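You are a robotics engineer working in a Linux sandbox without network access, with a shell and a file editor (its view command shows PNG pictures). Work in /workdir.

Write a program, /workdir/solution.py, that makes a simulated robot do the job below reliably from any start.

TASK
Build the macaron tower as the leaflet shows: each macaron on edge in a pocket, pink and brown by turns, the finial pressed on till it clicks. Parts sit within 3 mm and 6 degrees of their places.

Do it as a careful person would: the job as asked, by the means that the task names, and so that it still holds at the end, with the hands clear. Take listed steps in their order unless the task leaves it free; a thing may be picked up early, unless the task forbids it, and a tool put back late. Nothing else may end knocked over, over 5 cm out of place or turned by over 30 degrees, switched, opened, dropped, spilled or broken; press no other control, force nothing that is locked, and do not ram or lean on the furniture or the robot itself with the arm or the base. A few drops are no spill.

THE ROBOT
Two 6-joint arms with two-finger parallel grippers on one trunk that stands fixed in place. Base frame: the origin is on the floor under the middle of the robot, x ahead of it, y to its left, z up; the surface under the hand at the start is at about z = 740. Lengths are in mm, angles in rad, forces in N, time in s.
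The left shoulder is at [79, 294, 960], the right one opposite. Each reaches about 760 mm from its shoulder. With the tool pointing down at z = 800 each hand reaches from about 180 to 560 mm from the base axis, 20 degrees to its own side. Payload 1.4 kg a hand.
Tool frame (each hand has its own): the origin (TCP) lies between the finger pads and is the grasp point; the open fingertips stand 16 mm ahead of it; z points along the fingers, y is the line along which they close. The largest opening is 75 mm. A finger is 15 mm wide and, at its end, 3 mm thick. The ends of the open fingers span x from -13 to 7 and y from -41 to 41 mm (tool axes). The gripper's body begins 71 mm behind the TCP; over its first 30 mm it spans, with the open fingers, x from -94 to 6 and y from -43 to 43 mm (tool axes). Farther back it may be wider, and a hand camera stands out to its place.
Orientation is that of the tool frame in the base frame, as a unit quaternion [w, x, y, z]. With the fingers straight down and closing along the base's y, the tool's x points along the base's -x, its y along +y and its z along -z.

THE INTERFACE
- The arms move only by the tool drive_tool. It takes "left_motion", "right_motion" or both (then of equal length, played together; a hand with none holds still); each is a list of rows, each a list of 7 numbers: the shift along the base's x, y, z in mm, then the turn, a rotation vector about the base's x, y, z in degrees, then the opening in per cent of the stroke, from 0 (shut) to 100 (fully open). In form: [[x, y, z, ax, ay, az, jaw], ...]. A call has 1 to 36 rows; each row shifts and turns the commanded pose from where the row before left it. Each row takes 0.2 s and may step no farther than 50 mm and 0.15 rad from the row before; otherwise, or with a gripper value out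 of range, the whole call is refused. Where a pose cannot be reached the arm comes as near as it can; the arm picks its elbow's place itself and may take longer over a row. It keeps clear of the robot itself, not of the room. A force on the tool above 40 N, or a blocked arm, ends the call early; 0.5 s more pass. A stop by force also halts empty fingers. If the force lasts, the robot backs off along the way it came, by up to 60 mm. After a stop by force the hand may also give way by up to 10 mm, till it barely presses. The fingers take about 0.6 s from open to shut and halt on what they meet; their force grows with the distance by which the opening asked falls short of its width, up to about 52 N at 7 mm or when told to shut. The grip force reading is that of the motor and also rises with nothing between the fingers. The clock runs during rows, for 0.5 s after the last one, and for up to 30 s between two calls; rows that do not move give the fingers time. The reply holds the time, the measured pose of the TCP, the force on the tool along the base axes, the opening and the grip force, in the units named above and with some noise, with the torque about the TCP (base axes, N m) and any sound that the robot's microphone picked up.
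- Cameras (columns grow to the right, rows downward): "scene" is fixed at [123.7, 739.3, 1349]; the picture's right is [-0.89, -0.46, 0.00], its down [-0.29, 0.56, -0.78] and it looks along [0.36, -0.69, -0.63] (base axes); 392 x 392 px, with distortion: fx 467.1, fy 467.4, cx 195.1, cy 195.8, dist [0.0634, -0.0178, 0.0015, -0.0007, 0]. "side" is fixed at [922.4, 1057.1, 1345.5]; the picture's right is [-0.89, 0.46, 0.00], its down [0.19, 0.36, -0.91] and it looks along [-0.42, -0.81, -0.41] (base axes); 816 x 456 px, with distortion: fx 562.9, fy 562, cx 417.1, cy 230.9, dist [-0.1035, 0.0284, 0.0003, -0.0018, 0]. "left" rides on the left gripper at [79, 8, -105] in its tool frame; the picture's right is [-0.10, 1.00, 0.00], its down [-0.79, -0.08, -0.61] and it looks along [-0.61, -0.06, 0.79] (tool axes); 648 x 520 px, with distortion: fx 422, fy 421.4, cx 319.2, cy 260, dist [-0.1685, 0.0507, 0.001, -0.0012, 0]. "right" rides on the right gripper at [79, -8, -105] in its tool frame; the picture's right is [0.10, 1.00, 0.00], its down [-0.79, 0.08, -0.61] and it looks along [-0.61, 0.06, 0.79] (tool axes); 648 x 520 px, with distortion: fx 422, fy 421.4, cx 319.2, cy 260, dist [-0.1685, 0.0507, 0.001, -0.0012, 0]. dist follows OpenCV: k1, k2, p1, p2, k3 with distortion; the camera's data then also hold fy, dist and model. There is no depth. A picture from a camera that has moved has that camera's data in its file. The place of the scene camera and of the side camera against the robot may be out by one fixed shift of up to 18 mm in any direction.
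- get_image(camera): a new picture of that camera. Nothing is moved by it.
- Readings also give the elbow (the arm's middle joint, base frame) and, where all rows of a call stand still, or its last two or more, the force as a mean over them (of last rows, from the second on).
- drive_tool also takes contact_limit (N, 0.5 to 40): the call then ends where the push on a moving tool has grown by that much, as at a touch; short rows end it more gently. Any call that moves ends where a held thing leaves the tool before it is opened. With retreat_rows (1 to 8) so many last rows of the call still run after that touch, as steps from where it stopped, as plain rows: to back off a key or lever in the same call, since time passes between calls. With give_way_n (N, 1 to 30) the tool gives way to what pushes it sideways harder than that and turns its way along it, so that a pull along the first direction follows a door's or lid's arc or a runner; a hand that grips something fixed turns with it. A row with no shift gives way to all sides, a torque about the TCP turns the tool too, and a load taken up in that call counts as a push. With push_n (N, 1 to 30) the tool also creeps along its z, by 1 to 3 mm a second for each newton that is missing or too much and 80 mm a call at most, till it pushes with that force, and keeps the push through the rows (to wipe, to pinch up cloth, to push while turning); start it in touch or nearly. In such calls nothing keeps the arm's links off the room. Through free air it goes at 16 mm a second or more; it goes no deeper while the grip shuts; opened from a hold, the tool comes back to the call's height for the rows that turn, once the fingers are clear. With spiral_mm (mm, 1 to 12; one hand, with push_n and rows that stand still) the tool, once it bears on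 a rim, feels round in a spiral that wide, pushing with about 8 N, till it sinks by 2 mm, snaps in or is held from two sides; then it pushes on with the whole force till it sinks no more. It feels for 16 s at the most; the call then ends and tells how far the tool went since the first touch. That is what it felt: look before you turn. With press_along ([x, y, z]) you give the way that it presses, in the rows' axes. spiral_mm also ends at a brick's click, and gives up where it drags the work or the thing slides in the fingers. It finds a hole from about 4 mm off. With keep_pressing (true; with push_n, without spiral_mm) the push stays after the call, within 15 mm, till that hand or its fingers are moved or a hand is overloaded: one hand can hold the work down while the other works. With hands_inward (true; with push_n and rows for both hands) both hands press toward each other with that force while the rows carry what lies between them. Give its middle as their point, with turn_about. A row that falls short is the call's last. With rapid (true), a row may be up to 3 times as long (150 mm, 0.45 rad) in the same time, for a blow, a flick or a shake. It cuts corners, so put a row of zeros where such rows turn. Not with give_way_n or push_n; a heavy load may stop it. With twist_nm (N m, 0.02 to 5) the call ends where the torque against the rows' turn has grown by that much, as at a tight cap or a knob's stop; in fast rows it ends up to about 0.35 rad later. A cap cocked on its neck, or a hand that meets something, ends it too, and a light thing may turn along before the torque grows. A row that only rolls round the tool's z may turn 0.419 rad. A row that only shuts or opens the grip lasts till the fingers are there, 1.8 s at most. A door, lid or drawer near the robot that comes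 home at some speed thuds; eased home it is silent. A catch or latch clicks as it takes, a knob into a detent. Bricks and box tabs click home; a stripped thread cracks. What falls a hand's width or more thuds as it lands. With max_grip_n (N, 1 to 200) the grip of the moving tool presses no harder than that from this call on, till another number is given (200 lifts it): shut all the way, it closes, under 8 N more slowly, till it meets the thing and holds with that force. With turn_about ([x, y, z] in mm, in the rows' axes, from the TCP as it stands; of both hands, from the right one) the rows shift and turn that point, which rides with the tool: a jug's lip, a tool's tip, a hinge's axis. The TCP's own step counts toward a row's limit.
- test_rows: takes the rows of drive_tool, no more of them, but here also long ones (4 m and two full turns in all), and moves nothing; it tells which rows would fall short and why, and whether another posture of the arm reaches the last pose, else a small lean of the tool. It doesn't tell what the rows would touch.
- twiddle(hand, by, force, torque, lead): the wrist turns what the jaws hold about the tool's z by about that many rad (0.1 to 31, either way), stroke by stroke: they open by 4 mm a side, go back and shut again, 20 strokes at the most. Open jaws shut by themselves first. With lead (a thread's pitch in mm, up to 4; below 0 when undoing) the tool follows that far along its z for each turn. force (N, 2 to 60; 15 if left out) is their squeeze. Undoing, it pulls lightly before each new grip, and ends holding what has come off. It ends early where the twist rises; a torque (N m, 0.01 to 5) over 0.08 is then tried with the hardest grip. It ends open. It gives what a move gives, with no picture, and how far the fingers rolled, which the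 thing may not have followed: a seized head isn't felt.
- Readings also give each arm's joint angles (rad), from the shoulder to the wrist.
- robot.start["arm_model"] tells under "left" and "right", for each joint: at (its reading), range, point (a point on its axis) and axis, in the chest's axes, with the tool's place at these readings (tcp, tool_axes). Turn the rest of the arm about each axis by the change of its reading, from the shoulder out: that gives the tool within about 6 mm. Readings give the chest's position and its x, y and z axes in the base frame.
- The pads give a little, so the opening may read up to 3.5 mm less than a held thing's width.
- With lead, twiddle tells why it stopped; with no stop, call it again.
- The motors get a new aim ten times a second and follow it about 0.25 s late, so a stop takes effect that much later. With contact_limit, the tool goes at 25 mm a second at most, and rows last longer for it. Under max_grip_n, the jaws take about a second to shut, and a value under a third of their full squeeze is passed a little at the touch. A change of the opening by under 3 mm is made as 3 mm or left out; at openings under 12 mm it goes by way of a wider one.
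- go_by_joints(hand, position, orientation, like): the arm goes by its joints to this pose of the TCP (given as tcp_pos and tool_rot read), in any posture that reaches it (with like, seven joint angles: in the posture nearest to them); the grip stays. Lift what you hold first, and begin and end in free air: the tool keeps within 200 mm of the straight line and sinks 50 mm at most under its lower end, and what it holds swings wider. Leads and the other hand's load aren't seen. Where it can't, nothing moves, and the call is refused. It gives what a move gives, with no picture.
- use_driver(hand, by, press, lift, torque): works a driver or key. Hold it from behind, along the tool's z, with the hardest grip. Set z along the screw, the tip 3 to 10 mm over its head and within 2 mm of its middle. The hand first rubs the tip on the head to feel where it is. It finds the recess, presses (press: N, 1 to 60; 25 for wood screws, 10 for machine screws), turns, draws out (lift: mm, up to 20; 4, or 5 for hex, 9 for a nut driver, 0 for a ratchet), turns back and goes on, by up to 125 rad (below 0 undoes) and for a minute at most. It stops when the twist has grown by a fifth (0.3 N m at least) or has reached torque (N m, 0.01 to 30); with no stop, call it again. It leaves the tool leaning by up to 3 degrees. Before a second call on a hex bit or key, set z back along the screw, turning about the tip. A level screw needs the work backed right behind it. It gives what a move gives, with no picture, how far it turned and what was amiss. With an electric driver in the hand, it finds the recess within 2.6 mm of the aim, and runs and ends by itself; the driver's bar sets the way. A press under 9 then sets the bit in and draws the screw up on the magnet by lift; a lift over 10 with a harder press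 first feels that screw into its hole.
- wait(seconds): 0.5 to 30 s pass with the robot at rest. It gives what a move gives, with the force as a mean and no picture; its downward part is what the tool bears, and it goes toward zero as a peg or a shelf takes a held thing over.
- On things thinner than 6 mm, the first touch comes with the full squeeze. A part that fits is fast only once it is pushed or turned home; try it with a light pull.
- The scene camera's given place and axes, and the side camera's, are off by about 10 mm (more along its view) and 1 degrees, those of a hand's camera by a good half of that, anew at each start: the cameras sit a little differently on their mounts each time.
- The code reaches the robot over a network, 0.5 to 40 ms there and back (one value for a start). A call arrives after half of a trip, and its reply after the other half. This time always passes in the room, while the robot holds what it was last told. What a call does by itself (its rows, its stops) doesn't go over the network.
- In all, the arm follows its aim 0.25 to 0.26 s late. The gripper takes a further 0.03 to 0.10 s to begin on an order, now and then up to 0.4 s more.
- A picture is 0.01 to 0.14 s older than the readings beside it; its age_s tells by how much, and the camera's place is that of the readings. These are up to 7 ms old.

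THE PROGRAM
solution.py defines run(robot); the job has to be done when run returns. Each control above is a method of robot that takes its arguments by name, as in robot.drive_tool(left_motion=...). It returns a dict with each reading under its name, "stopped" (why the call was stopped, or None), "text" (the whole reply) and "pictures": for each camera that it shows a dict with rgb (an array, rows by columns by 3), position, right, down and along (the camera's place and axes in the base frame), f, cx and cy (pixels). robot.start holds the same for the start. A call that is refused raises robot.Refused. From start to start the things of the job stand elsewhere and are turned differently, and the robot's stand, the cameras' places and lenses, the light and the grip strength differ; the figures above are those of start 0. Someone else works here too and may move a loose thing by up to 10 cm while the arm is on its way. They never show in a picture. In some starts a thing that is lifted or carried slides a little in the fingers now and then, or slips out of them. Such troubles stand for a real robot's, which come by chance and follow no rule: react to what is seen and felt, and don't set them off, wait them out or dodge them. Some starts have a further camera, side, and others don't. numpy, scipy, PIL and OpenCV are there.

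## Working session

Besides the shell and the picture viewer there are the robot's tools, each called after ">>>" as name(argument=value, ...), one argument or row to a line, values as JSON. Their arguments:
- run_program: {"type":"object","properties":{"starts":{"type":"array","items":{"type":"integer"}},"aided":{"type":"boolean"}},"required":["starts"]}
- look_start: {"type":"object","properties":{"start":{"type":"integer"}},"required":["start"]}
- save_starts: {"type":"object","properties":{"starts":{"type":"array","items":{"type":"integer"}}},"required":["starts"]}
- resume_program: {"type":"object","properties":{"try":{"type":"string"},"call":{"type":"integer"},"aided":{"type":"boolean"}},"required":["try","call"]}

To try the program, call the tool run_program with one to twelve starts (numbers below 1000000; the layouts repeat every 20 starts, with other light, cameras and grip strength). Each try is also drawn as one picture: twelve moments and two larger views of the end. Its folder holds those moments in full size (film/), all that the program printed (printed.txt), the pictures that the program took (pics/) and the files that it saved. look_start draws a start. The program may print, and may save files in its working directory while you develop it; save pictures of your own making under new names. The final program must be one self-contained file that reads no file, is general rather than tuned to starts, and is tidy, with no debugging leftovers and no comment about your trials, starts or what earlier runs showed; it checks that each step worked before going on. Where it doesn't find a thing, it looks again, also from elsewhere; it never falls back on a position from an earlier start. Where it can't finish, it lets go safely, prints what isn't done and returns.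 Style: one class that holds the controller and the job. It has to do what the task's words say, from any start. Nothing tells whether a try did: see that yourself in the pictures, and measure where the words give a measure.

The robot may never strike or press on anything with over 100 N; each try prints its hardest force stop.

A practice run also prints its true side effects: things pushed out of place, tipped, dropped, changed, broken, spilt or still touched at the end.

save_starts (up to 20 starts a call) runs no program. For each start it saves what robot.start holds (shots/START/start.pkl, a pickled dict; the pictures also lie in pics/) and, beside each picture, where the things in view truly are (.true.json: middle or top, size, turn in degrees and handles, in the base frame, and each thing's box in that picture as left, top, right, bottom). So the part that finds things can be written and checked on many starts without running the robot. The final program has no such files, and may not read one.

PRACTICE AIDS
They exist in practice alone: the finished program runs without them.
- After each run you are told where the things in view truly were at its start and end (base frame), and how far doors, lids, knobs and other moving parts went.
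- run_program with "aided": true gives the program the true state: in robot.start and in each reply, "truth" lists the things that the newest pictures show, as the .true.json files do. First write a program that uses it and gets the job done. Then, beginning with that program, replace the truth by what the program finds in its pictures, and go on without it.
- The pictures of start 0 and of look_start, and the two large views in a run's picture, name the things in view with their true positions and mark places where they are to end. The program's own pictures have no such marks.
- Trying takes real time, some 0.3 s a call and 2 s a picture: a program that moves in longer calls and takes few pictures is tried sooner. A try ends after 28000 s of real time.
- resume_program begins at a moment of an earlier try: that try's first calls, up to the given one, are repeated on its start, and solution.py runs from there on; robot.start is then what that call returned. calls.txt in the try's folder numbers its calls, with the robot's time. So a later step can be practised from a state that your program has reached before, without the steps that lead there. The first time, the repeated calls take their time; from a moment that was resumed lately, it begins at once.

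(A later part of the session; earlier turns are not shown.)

```bash
cd /workdir; cat src/70_plan* src/75_handle*
```

```text
    # ---------------------------------------------------------------- planning grasps

    def grasps(self, thing, firm):
        """The ways to hold a thing: how much each is disliked, its pose in the hand, its width and the room around it."""
        leans = np.arange(-24, 24) * self.NOTCH
        if thing in self.tiers:
            return [record(dislike=0, pose=frame(a * Y, (-3, 0, 2)) @ frame(spin * Z, -38 * Z), width=2 * self.COLUMN, play=9)
                    for a in leans[np.cos(leans) < -0.6] for spin in np.arange(0, thing.notch - 0.01, self.NOTCH)]
        if thing.colour == "gold":
            return self.finial_grasps(leans, firm)
        faces = record(dislike=0, pose=frame(np.pi / 2 * X, (-1, 0, 10)), width=self.THICK, play=5)
        return [faces] + [record(dislike=dislike, pose=frame(a * Y, (-1, 0, depth)), width=2 * self.RADIUS, play=4)
                          for a in leans[:24] - 3 * DEG for dislike, depth in ((2, 7), (3, 10), (5, 13))]

    def finial_grasps(self, leans, firm):
        """Firm grasps are on the sleeve. Others pinch the ball, or span from it to the sleeve's lower rim."""
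        stem, across = self.FINIAL - self.KNOB, 2 * self.KNOB
        ball_at, skew, span = shift(0, 0, self.FINIAL / 2 - stem), np.arctan2(stem, self.KNOB), np.hypot(stem, self.KNOB) + self.KNOB
        kinds = [(0, shift(0, 0, 8), across), (0.8, shift(0, 0, 11), across)]
        if not firm:
            kinds += [(0.5, ball_at, across)] + [(2, frame(0.35 * side * X) @ ball_at, across) for side in (-1, 1)]
            kinds += [(3, frame(-side * skew * X, side * (span - across) / 2 * Y) @ ball_at, span) for side in (-1, 1)]
        return [record(dislike=dislike + shallow, pose=frame(a * Y, place) @ pose, width=width, play=7)
                for a in leans for shallow, place in ((0, (-2, 0, 7)), (0.7, (0.5, 0, 9))) for dislike, pose, width in kinds]

    def site(self, thing, pose, push=0):
        """A pose at which a thing is taken or put; it keeps what has been worked out about holding the thing there."""
        return record(thing=thing, pose=pose, push=push, grasps=self.grasps(thing, firm=push > 0), known={}, onward=np.inf)

    @staticmethod
    def recall(method, site, arm, grasp, *more):
        """What the method gives for this grasp at this site, worked out only once."""
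        key = (arm.name, grasp.pose.tobytes(), *more)
        if key not in site.known:
            site.known[key] = method(site, arm, grasp, *more)
        return site.known[key]

    def holds(self, site, arm, grasp):
        """Cost, readings and pose of the hand for each way to have this grasp at the site, best first.

        Under a push of so many N a leaning wrist gives way, most of all sideways.
        """
        steep = np.interp(site.push, (0, self.FEEL, self.PRESS), (1.15, 0.65, 0.45))
        hands = (site.pose if site.thing in self.tiers else levelled(site.pose)) @ site.thing.twins @ inv(grasp.pose)
        options = []
        for hand in hands[(np.abs(hands[:, 2, 1]) < 0.1) & (hands[:, 2, 2] < -np.cos(steep))]:
            lean, glance = np.arccos(-hand[2, 2] - 1e-9), np.arccos(-hand[2, :3] @ arm.eye[:3, 2])
            cost = (2.5 * lean / steep) ** 2 + max(glance / 0.35 - 2, 0) ** 2
            if cost > self.HOPELESS or norm(apply(hand, -230 * Z) - arm.base) > 620:
                continue
            q = self.readings_for(arm, hand)
            high = self.readings_for(arm, shift(self.HOVER * Z) @ hand) if self.slack(arm, q) > 0.05 else q
            if self.slack(arm, high) > 0.05:
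                strain = [(1.3 - q[2]) / 0.35, abs(q[5]) / 5, (abs(q[5]) - 1.7) / 0.3, (abs(high[3]) - 1.3) / 0.2,
                          (-arm.side * q[0] - 0.8) / 0.3, site.push * abs(q[4] - np.pi / 2) / 1.6]
                cost += (np.maximum(strain, 0) ** 2).sum() + sum(a is arm and norm(q - bad) < 0.25 for a, bad in self.shunned)
                options.append(record(cost=cost, postures=(q, high), hand=hand))
        return sorted(options, key=lambda option: option.cost)

    def free_hold(self, site, arm, grasp, play):
        """The best hold at which the hand, opened by this play, touches nothing; one that sees the thing is better."""
        points, best = self.hand_points(arm, grasp.width + 2 * play), None
        others = [other for other in self.things if other is not site.thing]
        sunk = self.table - self.heights(site.thing, site.pose).min()
        sunk *= sunk > -8
        for option in map(copy, self.recall(self.holds, site, arm, grasp)):
            if best and best.cost < option.cost:
                break
            room = self.clearance(arm, option.postures, points, [site.thing], sunk)
            if room[0] > 1.5 and room[1] > 6:
                eye = apply(shift(self.HOVER * Z) @ option.hand, arm.eye[:3, 3])
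                option.blind = self.distance(np.linspace(site.pose[:3, 3], eye, 30)[4:], others, "parts").min() < 3
                option.cost += 4 * option.blind + max(0, 1 - room[0] / 4)
                best = option if not best or option.cost < best.cost else best
        return best

    def plan(self, starts, goal, limit=HOPELESS):
        """The best way to take a thing from one of these sites to another in one grasp; None if none is under the limit."""
        ways, best = [], None
        for arm, grasp, start in itertools.product(self.arms, goal.grasps, starts):
            least = grasp.dislike
            for site in (goal, start):
                holds = least < limit and self.recall(self.holds, site, arm, grasp)
                least += holds[0].cost if holds else limit
            ways.append((least, arm, grasp, start))
        for least, arm, grasp, start in sorted(ways, key=lambda way: way[0]):
            if least >= limit:
                break
            put = self.recall(self.free_hold, goal, arm, grasp, self.EASE)
            take = put and self.recall(self.free_hold, start, arm, grasp, grasp.play)
            if take and grasp.dislike + take.cost + put.cost < limit:
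                limit = grasp.dislike + take.cost + put.cost
                best = record(cost=limit, arm=arm, thing=start.thing, grasp=grasp, take=take, put=put, goal=goal.pose)
        return best

    def ends(self, things, goal, push=0):
        """The sites of these things, which are all alike, and the site at the goal for any one of them."""
        thing = things[0] if len(things) == 1 else self.make_part(things[0].colour)
        return [self.site(thing, thing.pose) for thing in things], self.site(thing, goal, push)

    def detour(self, starts, goal, limit):
        """The first way of the chain, by one rest or more, that costs least to the goal; None if none is under the limit."""
        rests, best = [self.site(goal.thing, pose) for pose in self.rests(goal.thing)], None
        site, goal.onward = goal, 0
        while rests:
            for rest in rests:
                way = self.plan([rest], site, min(rest.onward, limit) - site.onward - self.REGRASP)
                rest.onward = site.onward + self.REGRASP + way.cost if way else rest.onward
            site = min(rests, key=lambda rest: rest.onward)
            if site.onward >= limit:
                break
            rests = [rest for rest in rests if rest is not site]
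            way = self.plan(starts, site, limit - site.onward)
            if way:
                best, limit = way, site.onward + way.cost
        return best

    def free_spots(self, thing, room):
        """Places on the table, among the things that were found on it, that have this much room around them."""
        grid = np.mgrid[200:700:10, -500:500:10].reshape(2, -1).T.astype(float)
        spots = np.array([(*spot, self.table + 2) for spot in grid if cv2.pointPolygonTest(self.area, spot, False) > 0])
        others = [other for other in self.things if other is not thing and not (thing in self.tower and other in self.tower)]
        return spots[np.minimum(self.distance(spots, others), self.distance(spots + 20 * Z, others)) > room] - 2 * Z

    def rests(self, thing):
        """Poses in which the thing can be put down: in empty slots of the trays, and on the table near one arm or both."""
        others = [other for other in self.things if other is not thing]
        slots = [tray.slot for tray in self.trays if "macaron" in thing.name
                 and self.distance(tray.slot[:3, 3], [other for other in others if other.colour]) > 26]
        for arm in self.arms:
            yield from sorted(slots, key=lambda slot: abs(norm((slot[:3, 3] - arm.base)[:2]) - 370))[:3]
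        spots, chosen = self.free_spots(thing, thing.solids[0].size + (25 if thing in self.tiers else 10)), []
        reach = np.array([norm(spots[:, :2] - arm.base[:2], axis=1) for arm in self.arms])
        room = np.minimum([cv2.pointPolygonTest(self.area, spot[:2], True) for spot in spots], 70)
        room += 1.5 * np.minimum(self.distance(spots + 20 * Z, others), 90)
        for awkward in (*np.abs(reach - 400), reach.max(0), 3 * reach.max(0)) * 2 if len(spots) else ():
            taken = np.array([norm(spots - spot, axis=1) < 70 for spot in chosen]).any(0)
            chosen.append(spots[(awkward - room + 1e4 * taken).argmin()])
        for spot in chosen:
            yaws = self.azimuth(self.nearest_arm(spot), spot) + np.arange(6) * np.pi / 3
            if thing in self.tiers:
                yield shift(spot + thing.base * Z)
            elif thing.colour == "gold":
                yield from (shift(spot + self.FINIAL / 2 * Z), *(lying(spot + self.KNOB * Z, yaw) for yaw in yaws))
            else:
                yield from (shift(spot + self.THICK / 2 * Z), *(lying(spot + self.RADIUS * Z, yaws[0] + a) for a in (0, np.pi / 2)))

    def nearest_arm(self, point):
        return self.left if point[1] > 0 else self.right

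    # ---------------------------------------------------------------- handling

    def take(self, way):
        """Looks at the thing from just above, goes down to it and shuts the fingers."""
        arm, thing, opening = way.arm, way.thing, way.grasp.width + 2 * way.grasp.play
        self.log("WAY", arm.name, thing.name, thing.pose[:3, 3], way.cost, way.grasp.width, way.take.postures[0], way.put.postures[0], way.take.blind, way.put.blind)
        self.way = way
        self.park(self.other(arm))
        own = inv(thing.pose) @ way.take.hand
        if way.take.blind:
            self.confirm(thing, self.watch(arm, thing, 170))
        self.travel(arm, shift(self.HOVER * Z) @ thing.pose @ own, jaw=opening + 20)
        if not way.take.blind:
            self.confirm(thing, self.look(arm))
        self.approach(arm, thing.pose @ own, (28, 14, 5), jaw=opening + 2)
        for allowed in (2, 2.5, 3, 4):
            self.approach(arm, thing.pose @ own, (0,))
            if norm(gap(thing.pose @ own, self.hand_at(arm))[:3]) < allowed:
                break
        else:
            self.lose(thing)
            raise RuntimeError(f"the {arm.name} hand doesn't get down to the {thing.name}")
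        self.drive(arm, [np.zeros(6)] * 2, jaw=0, max_grip_n=thing.grip)
        self.log("took", thing.name, gap(thing.pose @ own, self.hand_at(arm)) * np.repeat([1, 1 / DEG], 3), arm.width, self.reply[arm.name + "_grasp_force"])
        arm.held, arm.origin = thing, self.hand_at(arm)
        arm.grasp = inv(arm.origin) @ thing.pose
        arm.grasp[1, 3] = way.grasp.pose[1, 3]
        if not -5 < arm.width - way.grasp.width < 3:
            self.let_go(arm)
            self.lose(thing)
            raise RuntimeError(f"the {arm.name} hand didn't get hold of the {thing.name}")

    def let_go(self, arm, play=EASE):
        """Opens the fingers a little and goes straight up, till they are well above the thing."""
        thing = arm.held
        self.set_pose(thing, self.hand_at(arm) @ arm.grasp)
        arm.held, top = None, self.heights(thing, thing.pose).max()
        self.drive(arm, [np.zeros(6)], jaw=arm.width + 2 * play + 2)
        self.follow(arm, self.upward(arm, top + 45 - self.hand_at(arm)[2, 3]), pace=14, rest=0)

    def aim(self, way):
        """The pose of the hand, near the planned one, at which what it holds is at the goal."""
        held = way.put.hand @ way.arm.grasp
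        goal = spun_like(way.goal, held, way.thing.notch) if way.thing in self.tiers else aligned(held, way.goal)
        return goal @ inv(way.arm.grasp)

    def steer(self, way, tier=None, first=True):
        """Mends the aim by a picture of the held thing and of the tier under it; a later look may be hidden by the hand."""
        view = self.look(way.arm)
        if tier:
            before = tier.pose
            (self.confirm if first else self.refit)(tier, view)
            way.goal, way.put.hand = (tier.pose @ inv(before) @ pose for pose in (way.goal, way.put.hand))
        if not self.refit_held(way.arm, view) and tier:
            raise RuntimeError(f"the {way.thing.name} isn't in the {way.arm.name} hand as it should be")
        return self.aim(way)

    def carry(self, way, aside=0.0):
        """Takes the thing, lifts it out from among its neighbours and brings it over its goal, or that far to the side of it."""
        self.take(way)
        self.travel(way.arm, shift(self.HOVER * Z) @ self.aim(way) @ shift(aside * Y), rise=2 * self.RADIUS + 18, pace=24)

    def relocate(self, way):
        """Puts a thing down somewhere else on the table and looks how it has come to rest."""
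        self.carry(way)
        self.approach(way.arm, self.steer(way), (20, 8, 4, 2.5))
        self.let_go(way.arm, 9)
        if self.refit(way.thing, self.look(way.arm), (6, 6, 4, 0.1, 0.1, 0.1)) < 0.85:
            self.lose(way.thing)

    def route(self, things, goal, push=0):
        """The way that takes one of these things to the goal; None after one was only put where it is easier to get."""
        starts, end = self.ends(things, goal, push)
        way = self.plan(starts, end)
        step = None if way and way.cost < 9 else self.detour(starts, end, way.cost if way else 2 * self.HOPELESS)
        if step or way:
            return self.relocate(step) if step else way
        near = [part for part in self.parts if part not in self.tower + things and self.distance(part.pose[:3, 3], things) < 45]
        for thing in near + things:
            rests = [rest for rest in self.rests(thing) if norm(gap(rest, thing.pose)) > 40]
            step = step or min(filter(None, (self.plan(*self.ends([thing], rest)) for rest in rests)), key=lambda way: way.cost, default=None)
        if step:
            self.relocate(step)
        else:
            self.lose(things[0])
        raise RuntimeError(f"no hand can bring a {things[0].name} to its place")

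    def empty_hand(self, arm):
        """Puts back what the hand holds, or notes that it has been dropped, and lifts the hand clear."""
        if arm.held:
            self.drive(arm, [np.zeros(6)] * 5)
        if arm.held and arm.width < 12:
            thing, arm.held = arm.held, None
            thing.pose = shift(*self.hand_at(arm)[:2, 3], self.table + 20)
            self.lose(thing)
        if arm.held:
            self.travel(arm, shift(self.HOVER * Z) @ arm.origin, rise=25)
            self.approach(arm, arm.origin, (20, 10, 5, 1))
            self.let_go(arm, 5)
        elif self.clearance(arm, [arm.q], self.hand_points(arm, arm.width), self.room + self.trunk)[0] < 8:
            self.follow(arm, self.upward(arm, self.HOVER), pace=14)

    def recover(self):
        """After a trouble: empties the hands and looks for what is missing; tells how many searches were in vain."""
        vain = 0
        for arm in self.arms:
            self.empty_hand(arm)
        near_tower = any(self.distance(thing.pose[:3, 3], self.tower) < 70 for thing in self.missing)
        while self.missing:
            vain += not self.search(self.missing.pop())
        if near_tower and self.riders(self.top):
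            self.inspect(self.top)
        return vain
```

```bash
cd /workdir; cat src/80_job* src/90_run*; cat dev.py e7.py
```

```text
    # ---------------------------------------------------------------- the job

    def seat(self, tier, pocket):
        """The pose of a macaron in this pocket."""
        return tier.pose @ frame(pocket * tier.pitch * Z) @ lying((tier.ring, 0, self.RADIUS), 0)

    def settle(self, macaron, tier, view=None):
        """Counts a macaron to the tower if it stands in a pocket for its colour, for all that a picture can tell."""
        pocket = self.pocket_of(macaron, tier)
        seat, place = self.seat(tier, pocket), macaron.pose[:3, 3]
        self.log("RESULT", (inv(seat) @ macaron.pose)[:3, 3] * [-1, 1, 1], (inv(seat) @ macaron.pose)[:2, 2] / DEG) if view else 0
        if view and -12 < place[2] - seat[2, 3] < 6:
            place = self.point_at(view, self.project(view, place), seat[2, 3])
        offset, upright = apply(inv(seat), place), abs(seat[:3, 2] @ macaron.pose[:3, 2]) > np.cos(11 * DEG)
        sits = macaron.colour == tier.colours[pocket % len(tier.colours)] and upright and norm(offset) < 7
        self.tower = [member for member in self.tower if member is not macaron] + [macaron] * bool(sits)
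        if sits:
            macaron.pose = seat @ shift(np.clip(offset, -self.PLAY, self.PLAY))
        return sits

    @staticmethod
    def pocket_of(macaron, tier):
        return round(heading(apply(inv(tier.pose), macaron.pose[:3, 3])) / tier.pitch) % tier.pockets

    def centre(self, tier):
        """Slides the large tier over the table to where both arms can work on it."""
        if self.home is not None and norm(tier.pose[:3, 3] - self.home) < 25:
            return True
        here, macarons = tier.pose[:3, 3], [part.pose[0, 3] for part in self.parts if part.colour != "gold"]
        others = [other for other in self.things if other not in self.tower]
        spots = self.free_spots(tier, tier.rim + 8)
        spots = spots[spots[:, 0] > max(315, min(macarons) + 55)]
        strain = np.maximum(norm(spots - self.left.base, axis=1) - 25, norm(spots - self.right.base, axis=1))
        for spot in spots[np.argsort(strain)][:40]:
            if norm((spot - here)[:2]) < 25:
                break
            room = self.distance(np.linspace((*here[:2], self.table + 2), spot + 2 * Z, 30), others)
            way = room.min() > min(tier.rim + 4, room[0] - 1) and self.plan(*self.ends([tier], frame(tier.pose[:3, :3], spot + tier.base * Z)))
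            if way:
                self.take(way)
                self.follow(way.arm, self.straight(way.arm, self.hand_at(way.arm), way.put.hand), pace=14)
                self.let_go(way.arm, 10)
                view = self.look(way.arm)
                if not self.respot(tier, view):
                    self.lose(tier)
                return False
        self.home = here.copy()
        return True

    def fill(self, tier):
        """Stands a macaron in one of the tier's empty pockets; true once all are seen to be filled."""
        if tier is self.tiers[0] and not self.centre(tier):
            return False
        for part in self.parts:
            if part.colour in tier.colours and part not in self.tower:
                self.settle(part, tier)
        empty = set(range(tier.pockets)) - {self.pocket_of(rider, tier) for rider in self.riders(tier)}
        if not empty:
            return self.inspect(tier)
        pocket, macarons = self.choose(tier, empty)
        way = self.route(macarons, self.seat(tier, pocket))
        if way:
            self.stand(way, tier)
        return False

    def choose(self, tier, pockets):
        """The next pocket, and the macarons that may go there: the easiest for one that has fallen, else the hardest."""
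        def cost(choice, otherwise=99):
            way = self.plan(*self.ends(choice[1], self.seat(tier, choice[0])))
            return way.cost if way else otherwise

        choices = [(k, self.loose(tier.colours[k % len(tier.colours)])) for k in pockets]
        singles = [(k, [part]) for k, parts in choices for part in parts]
        strays = [(k, [part]) for k, (part,) in singles if self.distance(part.pose[:3, 3], [tier]) < 25]
        easiest = min(strays or [(k, [part]) for k, (part,) in singles if abs(part.pose[2, 2]) > 0.2], key=cost, default=None)
        return easiest if strays or easiest and cost(easiest) < 16 else max(choices, key=lambda choice: cost(choice, -1))

    def full(self, tier):
        """Whether a tier still has all its macarons; if not, goes on filling it."""
        return len(self.riders(tier)) == tier.pockets or self.fill(tier)

    def loose(self, colour):
        """The parts of this colour that aren't on the tower yet; that there is none is an error."""
        parts = [part for part in self.of_colour(colour) if part not in self.tower]
        if not parts:
            self.lose(self.make_part(colour, (self.of_colour(colour) or self.tiers)[-1].pose))
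            raise RuntimeError(f"a {self.missing[-1].name} is missing")
        return parts

    def stand(self, way, tier):
        """Lowers a macaron into its pocket, and checks that it stands there."""
        arm, macaron = way.arm, way.thing
        self.carry(way)
        self.approach(arm, self.steer(way, tier), (26, 17, 14))
        self.approach(arm, self.steer(way, tier, first=False), (10, 6, 3, 0.5))
        self.let_go(arm)
        view = self.look(arm)
        self.refit(tier, view)
        if not self.examine(macaron, tier, view):
            self.lose(macaron)
        if macaron not in self.tower:
            raise RuntimeError(f"the {macaron.name} doesn't stand in its pocket")

    def examine(self, macaron, tier, view):
        """Finds whether a macaron stands in its pocket or has tipped to either side; false if the picture doesn't tell."""
        seat, hiders = self.seat(tier, self.pocket_of(macaron, tier)), self.hiders(macaron, view)
        fits = [self.fit_outline(macaron, view, seat @ frame(tip * Y, 8 * tip * Z), np.repeat([4, 0.1], 3), 6, hiders)
                for tip in (0, 0.85, -0.85)]
        best = max(fits, key=lambda fit: fit.good * fit.support * fit.share ** 2)
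        self.log("examine", macaron.name, [(int(fit.support), round(float(fit.share), 2)) for fit in fits])
        told = best.good and best.support > 45 and best.share > (0.72 if best is fits[0] else 0.85)
        if told:
            macaron.pose = best.pose
            self.settle(macaron, tier, view)
        return told

    def inspect(self, tier):
        """Looks the tier over from above, till each macaron was seen well; true if none has left its pocket."""
        unseen, last = self.riders(tier), self.way.arm
        for arm, roll in ((last, 0), (last, 1.3), (last, -1.3), (self.other(last), 0)):
            view = unseen and self.watch(arm, tier, 250, roll, -0.3)
            if view:
                self.confirm(tier, view)
                unseen = [macaron for macaron in unseen if not self.examine(macaron, tier, view)]
                for macaron in list(unseen):
                    share = self.filled(macaron, view)
                    if share is not None and share < 0.2:
                        self.lose(macaron)
                        unseen.remove(macaron)
        return len(self.riders(tier)) == tier.pockets

    def push(self, arm, goal, force, step=np.zeros(6)):
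        """Presses straight down with this force while making a step; tells how far above the goal the hand stays."""
        self.drive(arm, [step / 2] * 2 + [np.zeros(6)] * 2, push_n=force, press_along=[0, 0, -1])
        self.log("pressed", force, gap(goal, self.hand_at(arm)) * np.repeat([1, 1 / DEG], 3), self.reply[arm.name + "_wrist_force"], arm.width)
        return self.hand_at(arm)[2, 3] - goal[2, 3]

    def put_on_peg(self, way, tier=None):
        """Lowers what the hand holds onto a peg; where it only stands on the peg's top, tries again a little aside."""
        arm, self.clicked = way.arm, False
        for far, turn in [(0, 0), (0, 0), *itertools.product((2.7, 4.5), (0, 3, 1, 4, 2, 5))]:
            goal = shift(apply(frame(turn * np.pi / 3 * Z), far * X)) @ self.steer(way, tier, first=False)
            self.approach(arm, goal, (20, 16, 13, 11))
            if self.push(arm, goal, self.FEEL) < 7 or self.clicked:
                return goal
            self.push(arm, goal, 1)
            self.approach(arm, goal, (19, 25))
        raise RuntimeError(f"the {way.thing.name} doesn't go onto the peg")

    def click_home(self, arm, goal):
        """Pushes harder and harder, against the way the hand gives; where the finial jams, eases off and tries from aside."""
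        outward, mend = frame(self.azimuth(arm, goal[:3, 3]) * Z), np.array([0.7, 0.7, 0, 0.7, 0.7, 0])
        for aside in (0 * X, -4 * X, 7 * X, 5 * Y, -5 * Y, -8 * X):
            aim = shift(apply(outward, aside) - goal[:3, 2] * [10, 10, 0]) @ goal
            for force in (self.PRESS / 2, self.PRESS):
                if not self.clicked:
                    self.push(arm, goal, force, gap(self.hand_at(arm), aim) * mend)
            self.push(arm, goal, 1, gap(self.hand_at(arm), goal) * mend)
            if self.clicked:
                return
        raise RuntimeError("the finial didn't click")

    def stack(self, tier):
        """Sets a tier on the peg of the one below, which is looked at past the held tier's rim; true once it sits."""
        below = self.tiers[self.tiers.index(tier) - 1]
        goal = below.pose @ shift(0, 0, self.COLUMN_TOP + tier.base)
        offset = inv(goal) @ tier.pose
        turn = min((heading(pose[:, 0]) for pose in offset @ spins(tier.pitch)), key=lambda yaw: abs(wrap(yaw, np.pi / 2)))
        self.log("STACKED", offset[:3, 3], offset[:2, 2] / DEG, wrap(turn, tier.notch) / DEG)
        if norm(offset[:3, 3] * [1, 1, 1.5]) < 10 and norm(offset[:2, 2]) < 4 * DEG and abs(wrap(turn, tier.notch)) < 5 * DEG:
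            tier.pose = goal @ frame(turn * Z)
            self.tower.append(tier)
            return True
        way = self.full(below) and self.route([tier], goal, self.FEEL)
        if not way:
            return False
        arm, hover = way.arm, shift(self.HOVER * Z)

        def room(aside):
            q = self.readings_for(arm, hover @ way.put.hand @ shift(aside * Y))
            return min(self.slack(arm, q) * 200, self.clearance(arm, [q], self.hand_points(arm, way.grasp.width), [tier])[0])

        self.carry(way, max((below.rim + 10, -below.rim - 10), key=room))
        goal = self.steer(way, below)
        self.follow(arm, self.straight(arm, self.hand_at(arm), hover @ goal), pace=20)
        check(self, "over" + tier.name[0])
        self.approach(arm, goal, (32, 26))
        self.push(arm, self.put_on_peg(way), 1)
        self.let_go(arm, 9)
        tier.pose = way.goal @ frame(heading((inv(way.goal) @ tier.pose)[:, 0]) * Z)
        self.confirm(tier, self.look(arm))
        return False

    def crown(self, tier):
        """Presses the finial onto the top tier's peg; true once it has clicked home."""
        way = self.full(tier) and self.route(self.loose("gold"), tier.pose @ shift(0, 0, self.COLUMN_TOP + self.FINIAL / 2), self.PRESS)
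        if not way:
            return False
        self.carry(way)
        self.drive(way.arm, [np.zeros(6)] * 3, max_grip_n=200)
        self.approach(way.arm, self.steer(way, tier), (30, 24))
        check(self, "overf")
        self.click_home(way.arm, self.put_on_peg(way, tier))
        self.let_go(way.arm, 7)
        self.tower.append(way.thing)
        return True

    def insist(self, step, *arguments):
        """Repeats a step till it is done, recovering from what goes wrong on the way and shunning the postures of it."""
        troubles = 0
        for _ in range(60):
            try:
                troubles += 3 * self.recover()
                if step(*arguments):
                    return
            except (RuntimeError, self.robot.Refused) as trouble:
                self.log("TROUBLE", trouble)
                troubles += 1
                if troubles > 9:
                    raise
                if self.way:
                    self.shunned += [(self.way.arm, hold.postures[0]) for hold in (self.way.take, self.way.put)]
        raise RuntimeError("the step never came to an end")

    def steps(self):
        """The job in the leaflet's order: what each step is called, its method and what that works on."""
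        large, medium, small = self.tiers
        return [("finding the parts", self.survey), ("placing the large tier", self.centre, large),
                ("the pink and brown macarons", self.fill, large), ("the medium tier", self.stack, medium),
                ("the green macarons", self.fill, medium), ("the small tier", self.stack, small),
                ("the yellow macarons", self.fill, small), ("the finial", self.crown, small),
                ("the last look", self.fill, small)]

    def build(self):
        """Does the job as far as it can be done, and leaves both hands empty and raised."""
        steps = self.steps()
        try:
            while steps:
                self.insist(*steps[0][1:])
                steps.pop(0)
            print("The tower is built.")
        except (RuntimeError, ValueError, self.robot.Refused) as trouble:
            print(f"Stopped because {trouble}. Not done: {', '.join(step[0] for step in steps)}.")
        for arm, action in itertools.product(self.arms, (self.empty_hand, self.park)):
            try:
                action(arm)
            except (RuntimeError, ValueError, self.robot.Refused) as trouble:
                print(f"The {arm.name} hand may not be clear: {trouble}.")


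def run(robot):
    TowerBuilder(robot).build()


# ---- development only
import pickle, time, sys, traceback
np.set_printoptions(precision=2,suppress=True,linewidth=200)
class Rec:
    def __init__(s,robot):
        s.r=robot; s.Refused=robot.Refused; s.start=robot.start; s.calls=[]; s.f=open('log.txt','w'); s.pics=0; s.base=0; s.clock=0
    def log(s,*a): print('[%d p%d %.0fs]'%(len(s.calls),s.pics,s.clock),*[('%.2f'%x if isinstance(x,(float,np.floating)) else x) for x in a],file=s.f,flush=True)
    def __getattr__(s,n):
        f=getattr(s.r,n)
        def call(**k):
            r=f(**k)
            c={a:b for a,b in r.items() if a not in('pictures',)}
            c['pictures']={cn:{a:b for a,b in p.items() if a!='rgb'} for cn,p in r.get('pictures',{}).items()}
            for cn,p in r.get('pictures',{}).items():
                s.pics+=1; c['pictures'][cn]['png']=cv2.imencode('.png',p['rgb'],[cv2.IMWRITE_PNG_COMPRESSION,1])[1]
            s.calls.append((n,k,c)); s.clock=r.get('clock',s.clock)
            odd=[l for l in r['text'].split('\n') if l and not l.startswith(('left_','right_','clock','chest','taken','left joints allow','right joints allow'))]
            odd=[l for l in odd if 'joints allow' not in l]
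            if odd and n!='get_image': s.log('TEXT',odd)
            return r
        return call
    def save(s,b=None):
        st=None if b is None else dict(arms={a.name:(a.errors,a.eye) for a in b.arms},table=b.table,things=[(t.name,t.colour,t.pose) for t in b.tiers+b.parts],full={k:v for k,v in vars(b).items() if k not in('robot','log','reply') and not callable(v)})
        pickle.dump((s.start,s.calls,st),open('rec.pkl','wb'))
def check(b,tag):
    d={k:v for k,v in vars(b).items() if k not in('robot','log','reply') and not callable(v)}
    pickle.dump(d,open('ck_%s_%d.pkl'%(tag,len(b.robot.calls)+b.robot.base),'wb'))
def restore(robot,f):
    R=Rec(robot); b=TowerBuilder.__new__(TowerBuilder); vars(b).update(pickle.load(open('/workdir/runs/'+f,'rb'))); b.robot=R; b.log=R.log; b.reply=robot.start
    R.base=int(f.split('_')[-1][:-4])
    for t in b.trays:
        if not hasattr(t,'slot'): t.slot=t.pose@lying(24.5*Z,0)
    b.clicked=False; b.home=getattr(b,'home',None)
    for k,t in enumerate(b.tiers):
        n=b.make_tier(t.name); n.pose=t.pose; n.identity=t.identity; vars(t).update(vars(n))
    for p in b.parts:
        if p.colour=='gold': n=b.make_part('gold',p.pose); n.identity=p.identity; vars(p).update(vars(n))
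    if not hasattr(b,'shunned'):
        b.way=None; b.shunned=[]
        b.parts=[b.make_part('gold',p.pose+shift(0,0,b.table+11.5-p.pose[2,3])-np.eye(4)) if p.colour=='gold' else p for p in b.parts]
    return R,b
def make(robot):
    R=Rec(robot); b=TowerBuilder(R); b.log=R.log; return R,b
NAMES=['survey','centre','large','stackm','medium','stacks','small','crown','last']
def run(robot):
    spec=RESUME
    R,b=restore(robot,spec[0]) if spec else make(robot)
    try:
        for name,step in list(zip(NAMES,b.steps()))[spec[1] if spec else 0:spec[2] if spec else 9]:
            b.insist(*step[1:])
            b.log('DONE',name,b.tiers[0].pose[:3,3])
            check(b,name)
        for a in b.arms: b.park(a)
        print('BUILT')
    except Exception: b.log(traceback.format_exc()); print('EXC')
    finally: R.save(b)
```

```bash
cd /workdir; cat src/60_calib*; cat sm.sh r.sh replay.py off.py sh.py
```

```text
    # ---------------------------------------------------------------- calibration

    def note_sighting(self, tier, fit):
        """Keeps a tier's pose as the camera saw it, to calibrate the arm by."""
        spread = inv(fit.information + np.eye(6) * 1e-3) + np.diag(np.repeat([1.0, 0.005], 3) ** 2)
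        self.sightings.append(record(tier=tier, arm=fit.view.arm, q=fit.view.q, pose=inv(fit.view.pose) @ fit.pose,
                                              weights=np.linalg.cholesky(inv(spread)).T))

    def calibrate(self):
        """Finds the arms' errors and the tiers' places that explain all sightings of the tiers on the table."""
        tiers = list({id(sighting.tier): sighting.tier for sighting in self.sightings}.values())
        usual = np.r_[np.zeros(6), 0.002, 0.002, 0.01, 0.01, np.zeros(6)]
        doubt = np.r_[0.025, 0.04, 0.05, 0.07, 0.04, 0.05, 0.003, 0.003, 0.012, 0.015, [2] * 3, [0.008] * 3]

        def unpack(values):
            table, places = 740 + values[32], values[33:].reshape(-1, 3)
            poses = {id(tier): frame(yaw * Z, (x, y, table + tier.base)) for tier, (x, y, yaw) in zip(tiers, places)}
            return dict(left=values[:16], right=values[16:32]), table, poses

        def misses(values, softness):
            errors, _, poses = unpack(values)
            rows = [(values[:32] - np.tile(usual, 2)) / np.tile(doubt, 2), values[32:33] / 1.5]
            for arm in self.arms:
                for hand in (self.above(arm, -0.3, 230, 230), self.above(arm, -0.3, 400, 30)):
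                    rows.append(gap(hand, self.hand_at(arm, self.solve(arm, hand), errors[arm.name]))[:3] / 4)
            for seen in self.sightings:
                pose = self.hand_at(seen.arm, seen.q, errors[seen.arm.name]) @ seen.arm.eye @ seen.pose
                miss = seen.weights @ gap(spun_like(pose, poses[id(seen.tier)], seen.tier.pitch), poses[id(seen.tier)])
                rows.append(miss / (1 + miss @ miss / 60) ** softness)
            return np.concatenate(rows)

        values = np.r_[self.left.errors, self.right.errors, self.table - 740,
                       np.ravel([(*tier.pose[:2, 3], heading(tier.pose[:, 0])) for tier in tiers])]
        for softness in (0.25, 0.5):
            values = least_squares(misses, values, x_scale="jac", max_nfev=15, ftol=1e-3, args=(softness,)).x
        errors, self.table, poses = unpack(values)
        for arm in self.arms:
            arm.errors = errors[arm.name]
        for tier in tiers:
            tier.pose = poses[id(tier)]
        return norm(misses(values, 0)[45:].reshape(-1, 6), axis=1)

    def sweep(self, arm):
        """Pictures from above that cover the table on this arm's side; the hand keeps within the robot's width."""
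        self.park(self.other(arm))
        points = self.hand_points(arm, arm.width)
        for yaw, reach, lean, roll in ((-0.1, 175, -0.05, 0), (-0.15, 270, 0, 1.3), (-0.1, 380, 0.1, 0.55),
                                       (-0.6, 370, 0.15, 0), (-0.75, 220, -0.12, 0), (-0.2, 230, 0, -1.7)):
            hand = self.above(arm, yaw, reach, 240, lean, roll)
            if self.clearance(arm, [self.readings_for(arm, hand)], points)[0] > 25:
                self.travel(arm, hand, jaw=0)
                yield self.look(arm)

    def comb(self):
        """Closer pictures of the table around the large tier."""
        for aside, ahead in itertools.product((-330, -110, 110, 330), (190, -30)):
            spot = np.r_[self.tiers[0].pose[:2, 3] + (ahead, aside), self.table]
            yield from filter(None, [self.watch(self.nearest_arm(spot), fixture("spot", spot), 300, height=110)])

    def find_tiers(self):
        """Finds the tiers and the room's bounds, and roughly calibrates the arms; gives the pictures it took."""
        views, self.sightings = [], []
        for pictures in (itertools.chain(self.sweep(self.left), self.sweep(self.right)), self.comb()):
            for view in pictures:
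                views.append(view)
                for tier, fit in self.spot_tiers(view, self.tiers, rough=True):
                    tier.pose = fit.pose
                    self.note_sighting(tier, fit)
            if self.tiers[0].pose is None:
                break
            self.log("cal", self.calibrate())
            self.fence(views)
            if all(tier.pose is not None for tier in self.tiers):
                return views
        raise RuntimeError("not all tiers were found")

    def survey(self):
        """Finds all things, and calibrates both arms on the tiers."""
        closer, self.parts, self.trays = [], [], []
        views = self.find_tiers()
        for arm in reversed(self.arms):
            self.park(self.other(arm))
            self.drive(arm, [np.zeros(6)], jaw=self.STROKE)
            large, own = self.tiers[0], min(self.tiers[1:], key=lambda tier: norm(tier.pose[:3, 3] - arm.base))
            close = []
            for tier, roll, lean in ((own, 0, -0.3), (own, 1.2, 0.2), (large, 1.2, 0), (large, -1.2, 0.2), (own, -1.2, 0)):
                view = self.watch(arm, tier, 220, roll, lean, height=90)
                if not view:
                    continue
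                close.append(view)
                if len(close) == 1:
                    self.find_fingers(arm, close + [self.make_view(arm, self.robot.start["pictures"][arm.name])])
                for _, fit in self.spot_tiers(self.renew(close[-1]), [tier], rough=True):
                    self.log(arm.name, tier.name, int(fit.support), fit.share, gap(tier.pose, fit.pose))
                    if norm(gap(tier.pose, fit.pose)[:2]) > 130:
                        continue
                    if norm(gap(tier.pose, fit.pose)[:2]) > 20:
                        former, tier.pose = copy(tier), fit.pose
                        for seen in self.sightings:
                            seen.tier = former if seen.tier is tier else seen.tier
                    self.note_sighting(tier, fit)
            self.find_fingers(arm, close)
            closer += close
        self.log("cal", self.calibrate())
        foot, wall = self.fence(views)
        found = self.spot_parts(views + [self.renew(view) for view in closer])
        for colour, count in self.COUNTS.items():
            self.parts += [part for part in found if part.colour == colour][:count]
        for part in self.parts:
            if part.colour != "gold":
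                self.trays.append(fixture("tray", np.r_[part.pose[:2, 3], self.table], post(26, 0, 13), post(48, 0, 4)))
                self.trays[-1].parts = ()
                self.trays[-1].slot = self.trays[-1].pose @ lying((self.TRAY_FLOOR + self.RADIUS) * Z, heading(part.pose[:, 2]))
        covered = [apply(tier.pose @ turn, (tier.rim - 25) * X)[:2] for tier in self.tiers[1:] for turn in spins(0.5)]
        covered += [apply(foot, end * self.LEAFLET / 2 * Y)[:2] for end in (-1, 1)]
        covered += [(thing.pose[0, 3], wall[1, 3] + 110) for thing in self.trays + self.tiers]
        covered += [(min(x for x, _ in covered), thing.pose[1, 3]) for thing in self.trays]
        self.area = cv2.convexHull(np.float32(covered + [thing.pose[:2, 3] for thing in self.tiers + self.parts]))
        self.log("FOUND", len(self.parts), [t.pose[:3, 3] for t in self.tiers + self.of_colour("gold")], self.table)
        self.tower = self.tiers[:1]
        for colour in self.wanted():
            self.lose(self.make_part(colour, (self.of_colour(colour) or self.tiers)[-1].pose))
        return True

    def find_foot(self, views, origin, depth):
        """The middle of the nearest edge on the table, as long as the leaflet's, that is brighter on its far side.

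        It is looked for up to this depth along the origin's x axis; the pose found has its x axis across the edge.
        """
        grid = apply(origin, np.mgrid[:depth:2, -450:451:6, :1][..., 0].transpose(1, 2, 0))
        rises, counts, lines = 0, 0.3, []
        for view in views:
            light, free = (sample(image, self.project(view, grid)) for image in (view.light, view.free))
            seen = free[5:] * free[:-5]
            rises, counts = rises + seen * np.clip(light[5:] - light[:-5] - 0.04, -0.1, 0.1), counts + seen
        rows, columns = np.indices(rises.shape)
        for slope in np.arange(-0.24, 0.25, 0.015):
            along = sample(rises / counts, np.dstack([columns, rows + 3 * slope * (columns - 75)]))
            scores = cv2.blur(along, (self.LEAFLET // 6, 1), borderType=cv2.BORDER_CONSTANT)
            lines += [(scores[row, column], 2 * row + 5 + slope * (6 * column - 450), 6 * column - 450, slope)
                      for row, column in enumerate(scores.argmax(1))]
        best = max(lines)[0]
        nearest = min(far for score, far, _, _ in lines if score >= min(best, 0.6 * best))
        score, far, aside, slope = max(line for line in lines if line[1] < nearest + 30)
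        self.log("FOOT", apply(origin, (far, aside, 0)), slope, score, best)
        return origin @ frame(-np.arctan(slope) * Z, (far, aside, 0))

    def fence(self, views):
        """Finds the wall on the right, which may have a sill, and the leaflet behind the large tier; gives their feet."""
        views, middle = [self.renew(view) for view in views], shift(*self.tiers[0].pose[:2, 3], self.table)
        foot = self.find_foot(views, middle @ shift(90 * X), 340)
        side = self.find_foot(views, middle @ frame(-np.pi / 2 * Z, -430 * Y), 350)
        self.leaflet = fixture("leaflet", 0, post(310, -self.LEAFLET / 2 - 12, self.LEAFLET / 2 + 12))
        self.leaflet.pose = foot @ lying(305 * X, np.pi / 2)
        self.room = [self.leaflet, barrier("wall", side[:3, 3] + 25 * Y, Y, [(0, 0), (0, 900)], [(60, 290), (60, 380)]),
                     barrier("back", foot[:3, 3] + 110 * X, -X, [(0, 0), (-220, 400)])]
        return foot, side
#!/bin/bash
# summary of runs
for r in "$@"; do echo "== $r"; python3 - "$r" <<'P'
import sys,re
L=open(f'/workdir/runs/{sys.argv[1]}/log.txt').read().split('\n')
res=[];ways=[];last=''
for l in L:
    if 'RESULT' in l:
        v=[float(x) for x in re.findall(r'-?\d+\.\d*',l.split('RESULT')[1])]; res.append('%.0f/%.0f'%(max(abs(v[1]),abs(v[2])),max(abs(v[3]),abs(v[4]))))
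    elif ' WAY ' in l:
        w=l.split(' WAY ')[1]; t=w.split(']')[1].split(); ways.append(w[0].upper()+w.split()[1][0]+('r' if t[1].startswith(('41','39')) else '')+'%.0f'%float(t[0]))
    elif 'STACKED' in l:
        v=[float(x) for x in re.findall(r'-?\d+\.\d*',l.split('STACKED')[1])]
        if abs(v[2])<30: res.append('S%.0f,%.0f,%.0f/%.0f/%.0f'%(*v[:3],max(abs(v[3]),abs(v[4])),v[5]))
    elif 'pressed' in l:
        v=[float(x) for x in re.findall(r'-?\d+\.?\d*',l.split('pressed')[1])]
        if v[0]>1: ways.append('(%.0f:%.0f,%.0f,%.0f)'%tuple(v[:4]))
    elif 'heard: snap' in l: ways.append('SNAP')
    elif re.search('TROUBLE|TEXT|Error|FOUND|DONE (centre|last)',l): print(l[:170]) if l[l.find(']'):][:60]!=last else 0; last=l[l.find(']'):][:60]
print(*ways);print(*res)
P
done
#!/bin/bash
# r.sh RUN from to [cols]: log lines between these calls
./lg.sh $1 ${4:-190} | awk -F'[][ ]' -v a=$2 -v b=$3 '$2>=a && $2<=b' | grep -v "\] patch\|\] spot\|\] inspect" | uniq
import pickle,sys,os,cv2,importlib.util
class End(BaseException): pass
class Fake:
    class Refused(Exception): pass
    def __init__(s,run):
        s.start,s.calls,_=pickle.load(open(f'/workdir/runs/{run}/rec.pkl','rb')); s.i=0
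    def __getattr__(s,n):
        def call(**k):
            if s.i>=len(s.calls) or s.calls[s.i][0]!=n or (n=='get_image' and s.calls[s.i][1]!=k): print('replay ends at',s.i,'of',len(s.calls)); raise End()
            r=dict(s.calls[s.i][2]); s.i+=1
            r['pictures']={c:dict(p,rgb=cv2.imdecode(p['png'],1)) for c,p in r['pictures'].items()}
            return r
        return call
os.makedirs('/tmp/rp',exist_ok=True); os.chdir('/tmp/rp'); sys.path.insert(0,'/workdir'); import solution
try: solution.run(Fake(sys.argv[1]))
except End: pass
import pickle,cv2,numpy as np,types,sys
import core
from core import *
np.set_printoptions(precision=2,suppress=True,linewidth=200)
def load(run,state=True):
    start,calls,st=pickle.load(open(f'runs/{run}/rec.pkl','rb'))
    if state and st and 'full' in st:
        b=TowerBuilder.__new__(TowerBuilder); vars(b).update(st['full']); b.robot=types.SimpleNamespace(start=start)
    else:
        b=TowerBuilder(types.SimpleNamespace(start=start))
        if state and st:
            for a in b.arms: a.errors,a.eye=st['arms'][a.name]
            b.table=st['table']
    b.log=print
    b.st=st; b.calls=calls
    return b
def getview(b,i):
    n,k,r=b.calls[i]; cam=k['camera']; p=dict(r['pictures'][cam]); p['rgb']=cv2.imdecode(p['png'],1)
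    a=b.left if cam=='left' else b.right
    for j in range(i,-1,-1):
        if cam+'_width' in b.calls[j][2]: a.width=b.calls[j][2][cam+'_width'];break
    a.q=b.solve(a,b.camera_pose(p)@inv(a.mount)); v=b.make_view(a,p); v.rgb=p['rgb']; v.i=i; return v
def pics(b): return [i for i,c in enumerate(b.calls) if c[0]=='get_image' and c[1]['camera'] in('left','right')]
# sh.py RUN cols scale call... : montage of the pictures taken at these calls
import sys,pickle,cv2,numpy as np
run=sys.argv[1];cols=int(sys.argv[2]);sc=float(sys.argv[3])
start,calls,_=pickle.load(open(f'/workdir/runs/{run}/rec.pkl','rb')); ims=[]
for c in sys.argv[4:]:
    for n,p in calls[int(c)-1][2]['pictures'].items():
        im=cv2.resize(cv2.imdecode(p['png'],1)[...,::-1].copy(),None,fx=sc,fy=sc,interpolation=cv2.INTER_AREA); cv2.putText(im,c+n[0],(3,14),0,0.5,(0,255,255),1); ims.append(im)
h=max(i.shape[0] for i in ims);w=max(i.shape[1] for i in ims); M=np.zeros(((len(ims)+cols-1)//cols*h,cols*w,3),np.uint8)
for k,i in enumerate(ims): M[k//cols*h:k//cols*h+i.shape[0],k%cols*w:k%cols*w+i.shape[1]]=i
cv2.imwrite('/workdir/v/a.jpg',M)
```

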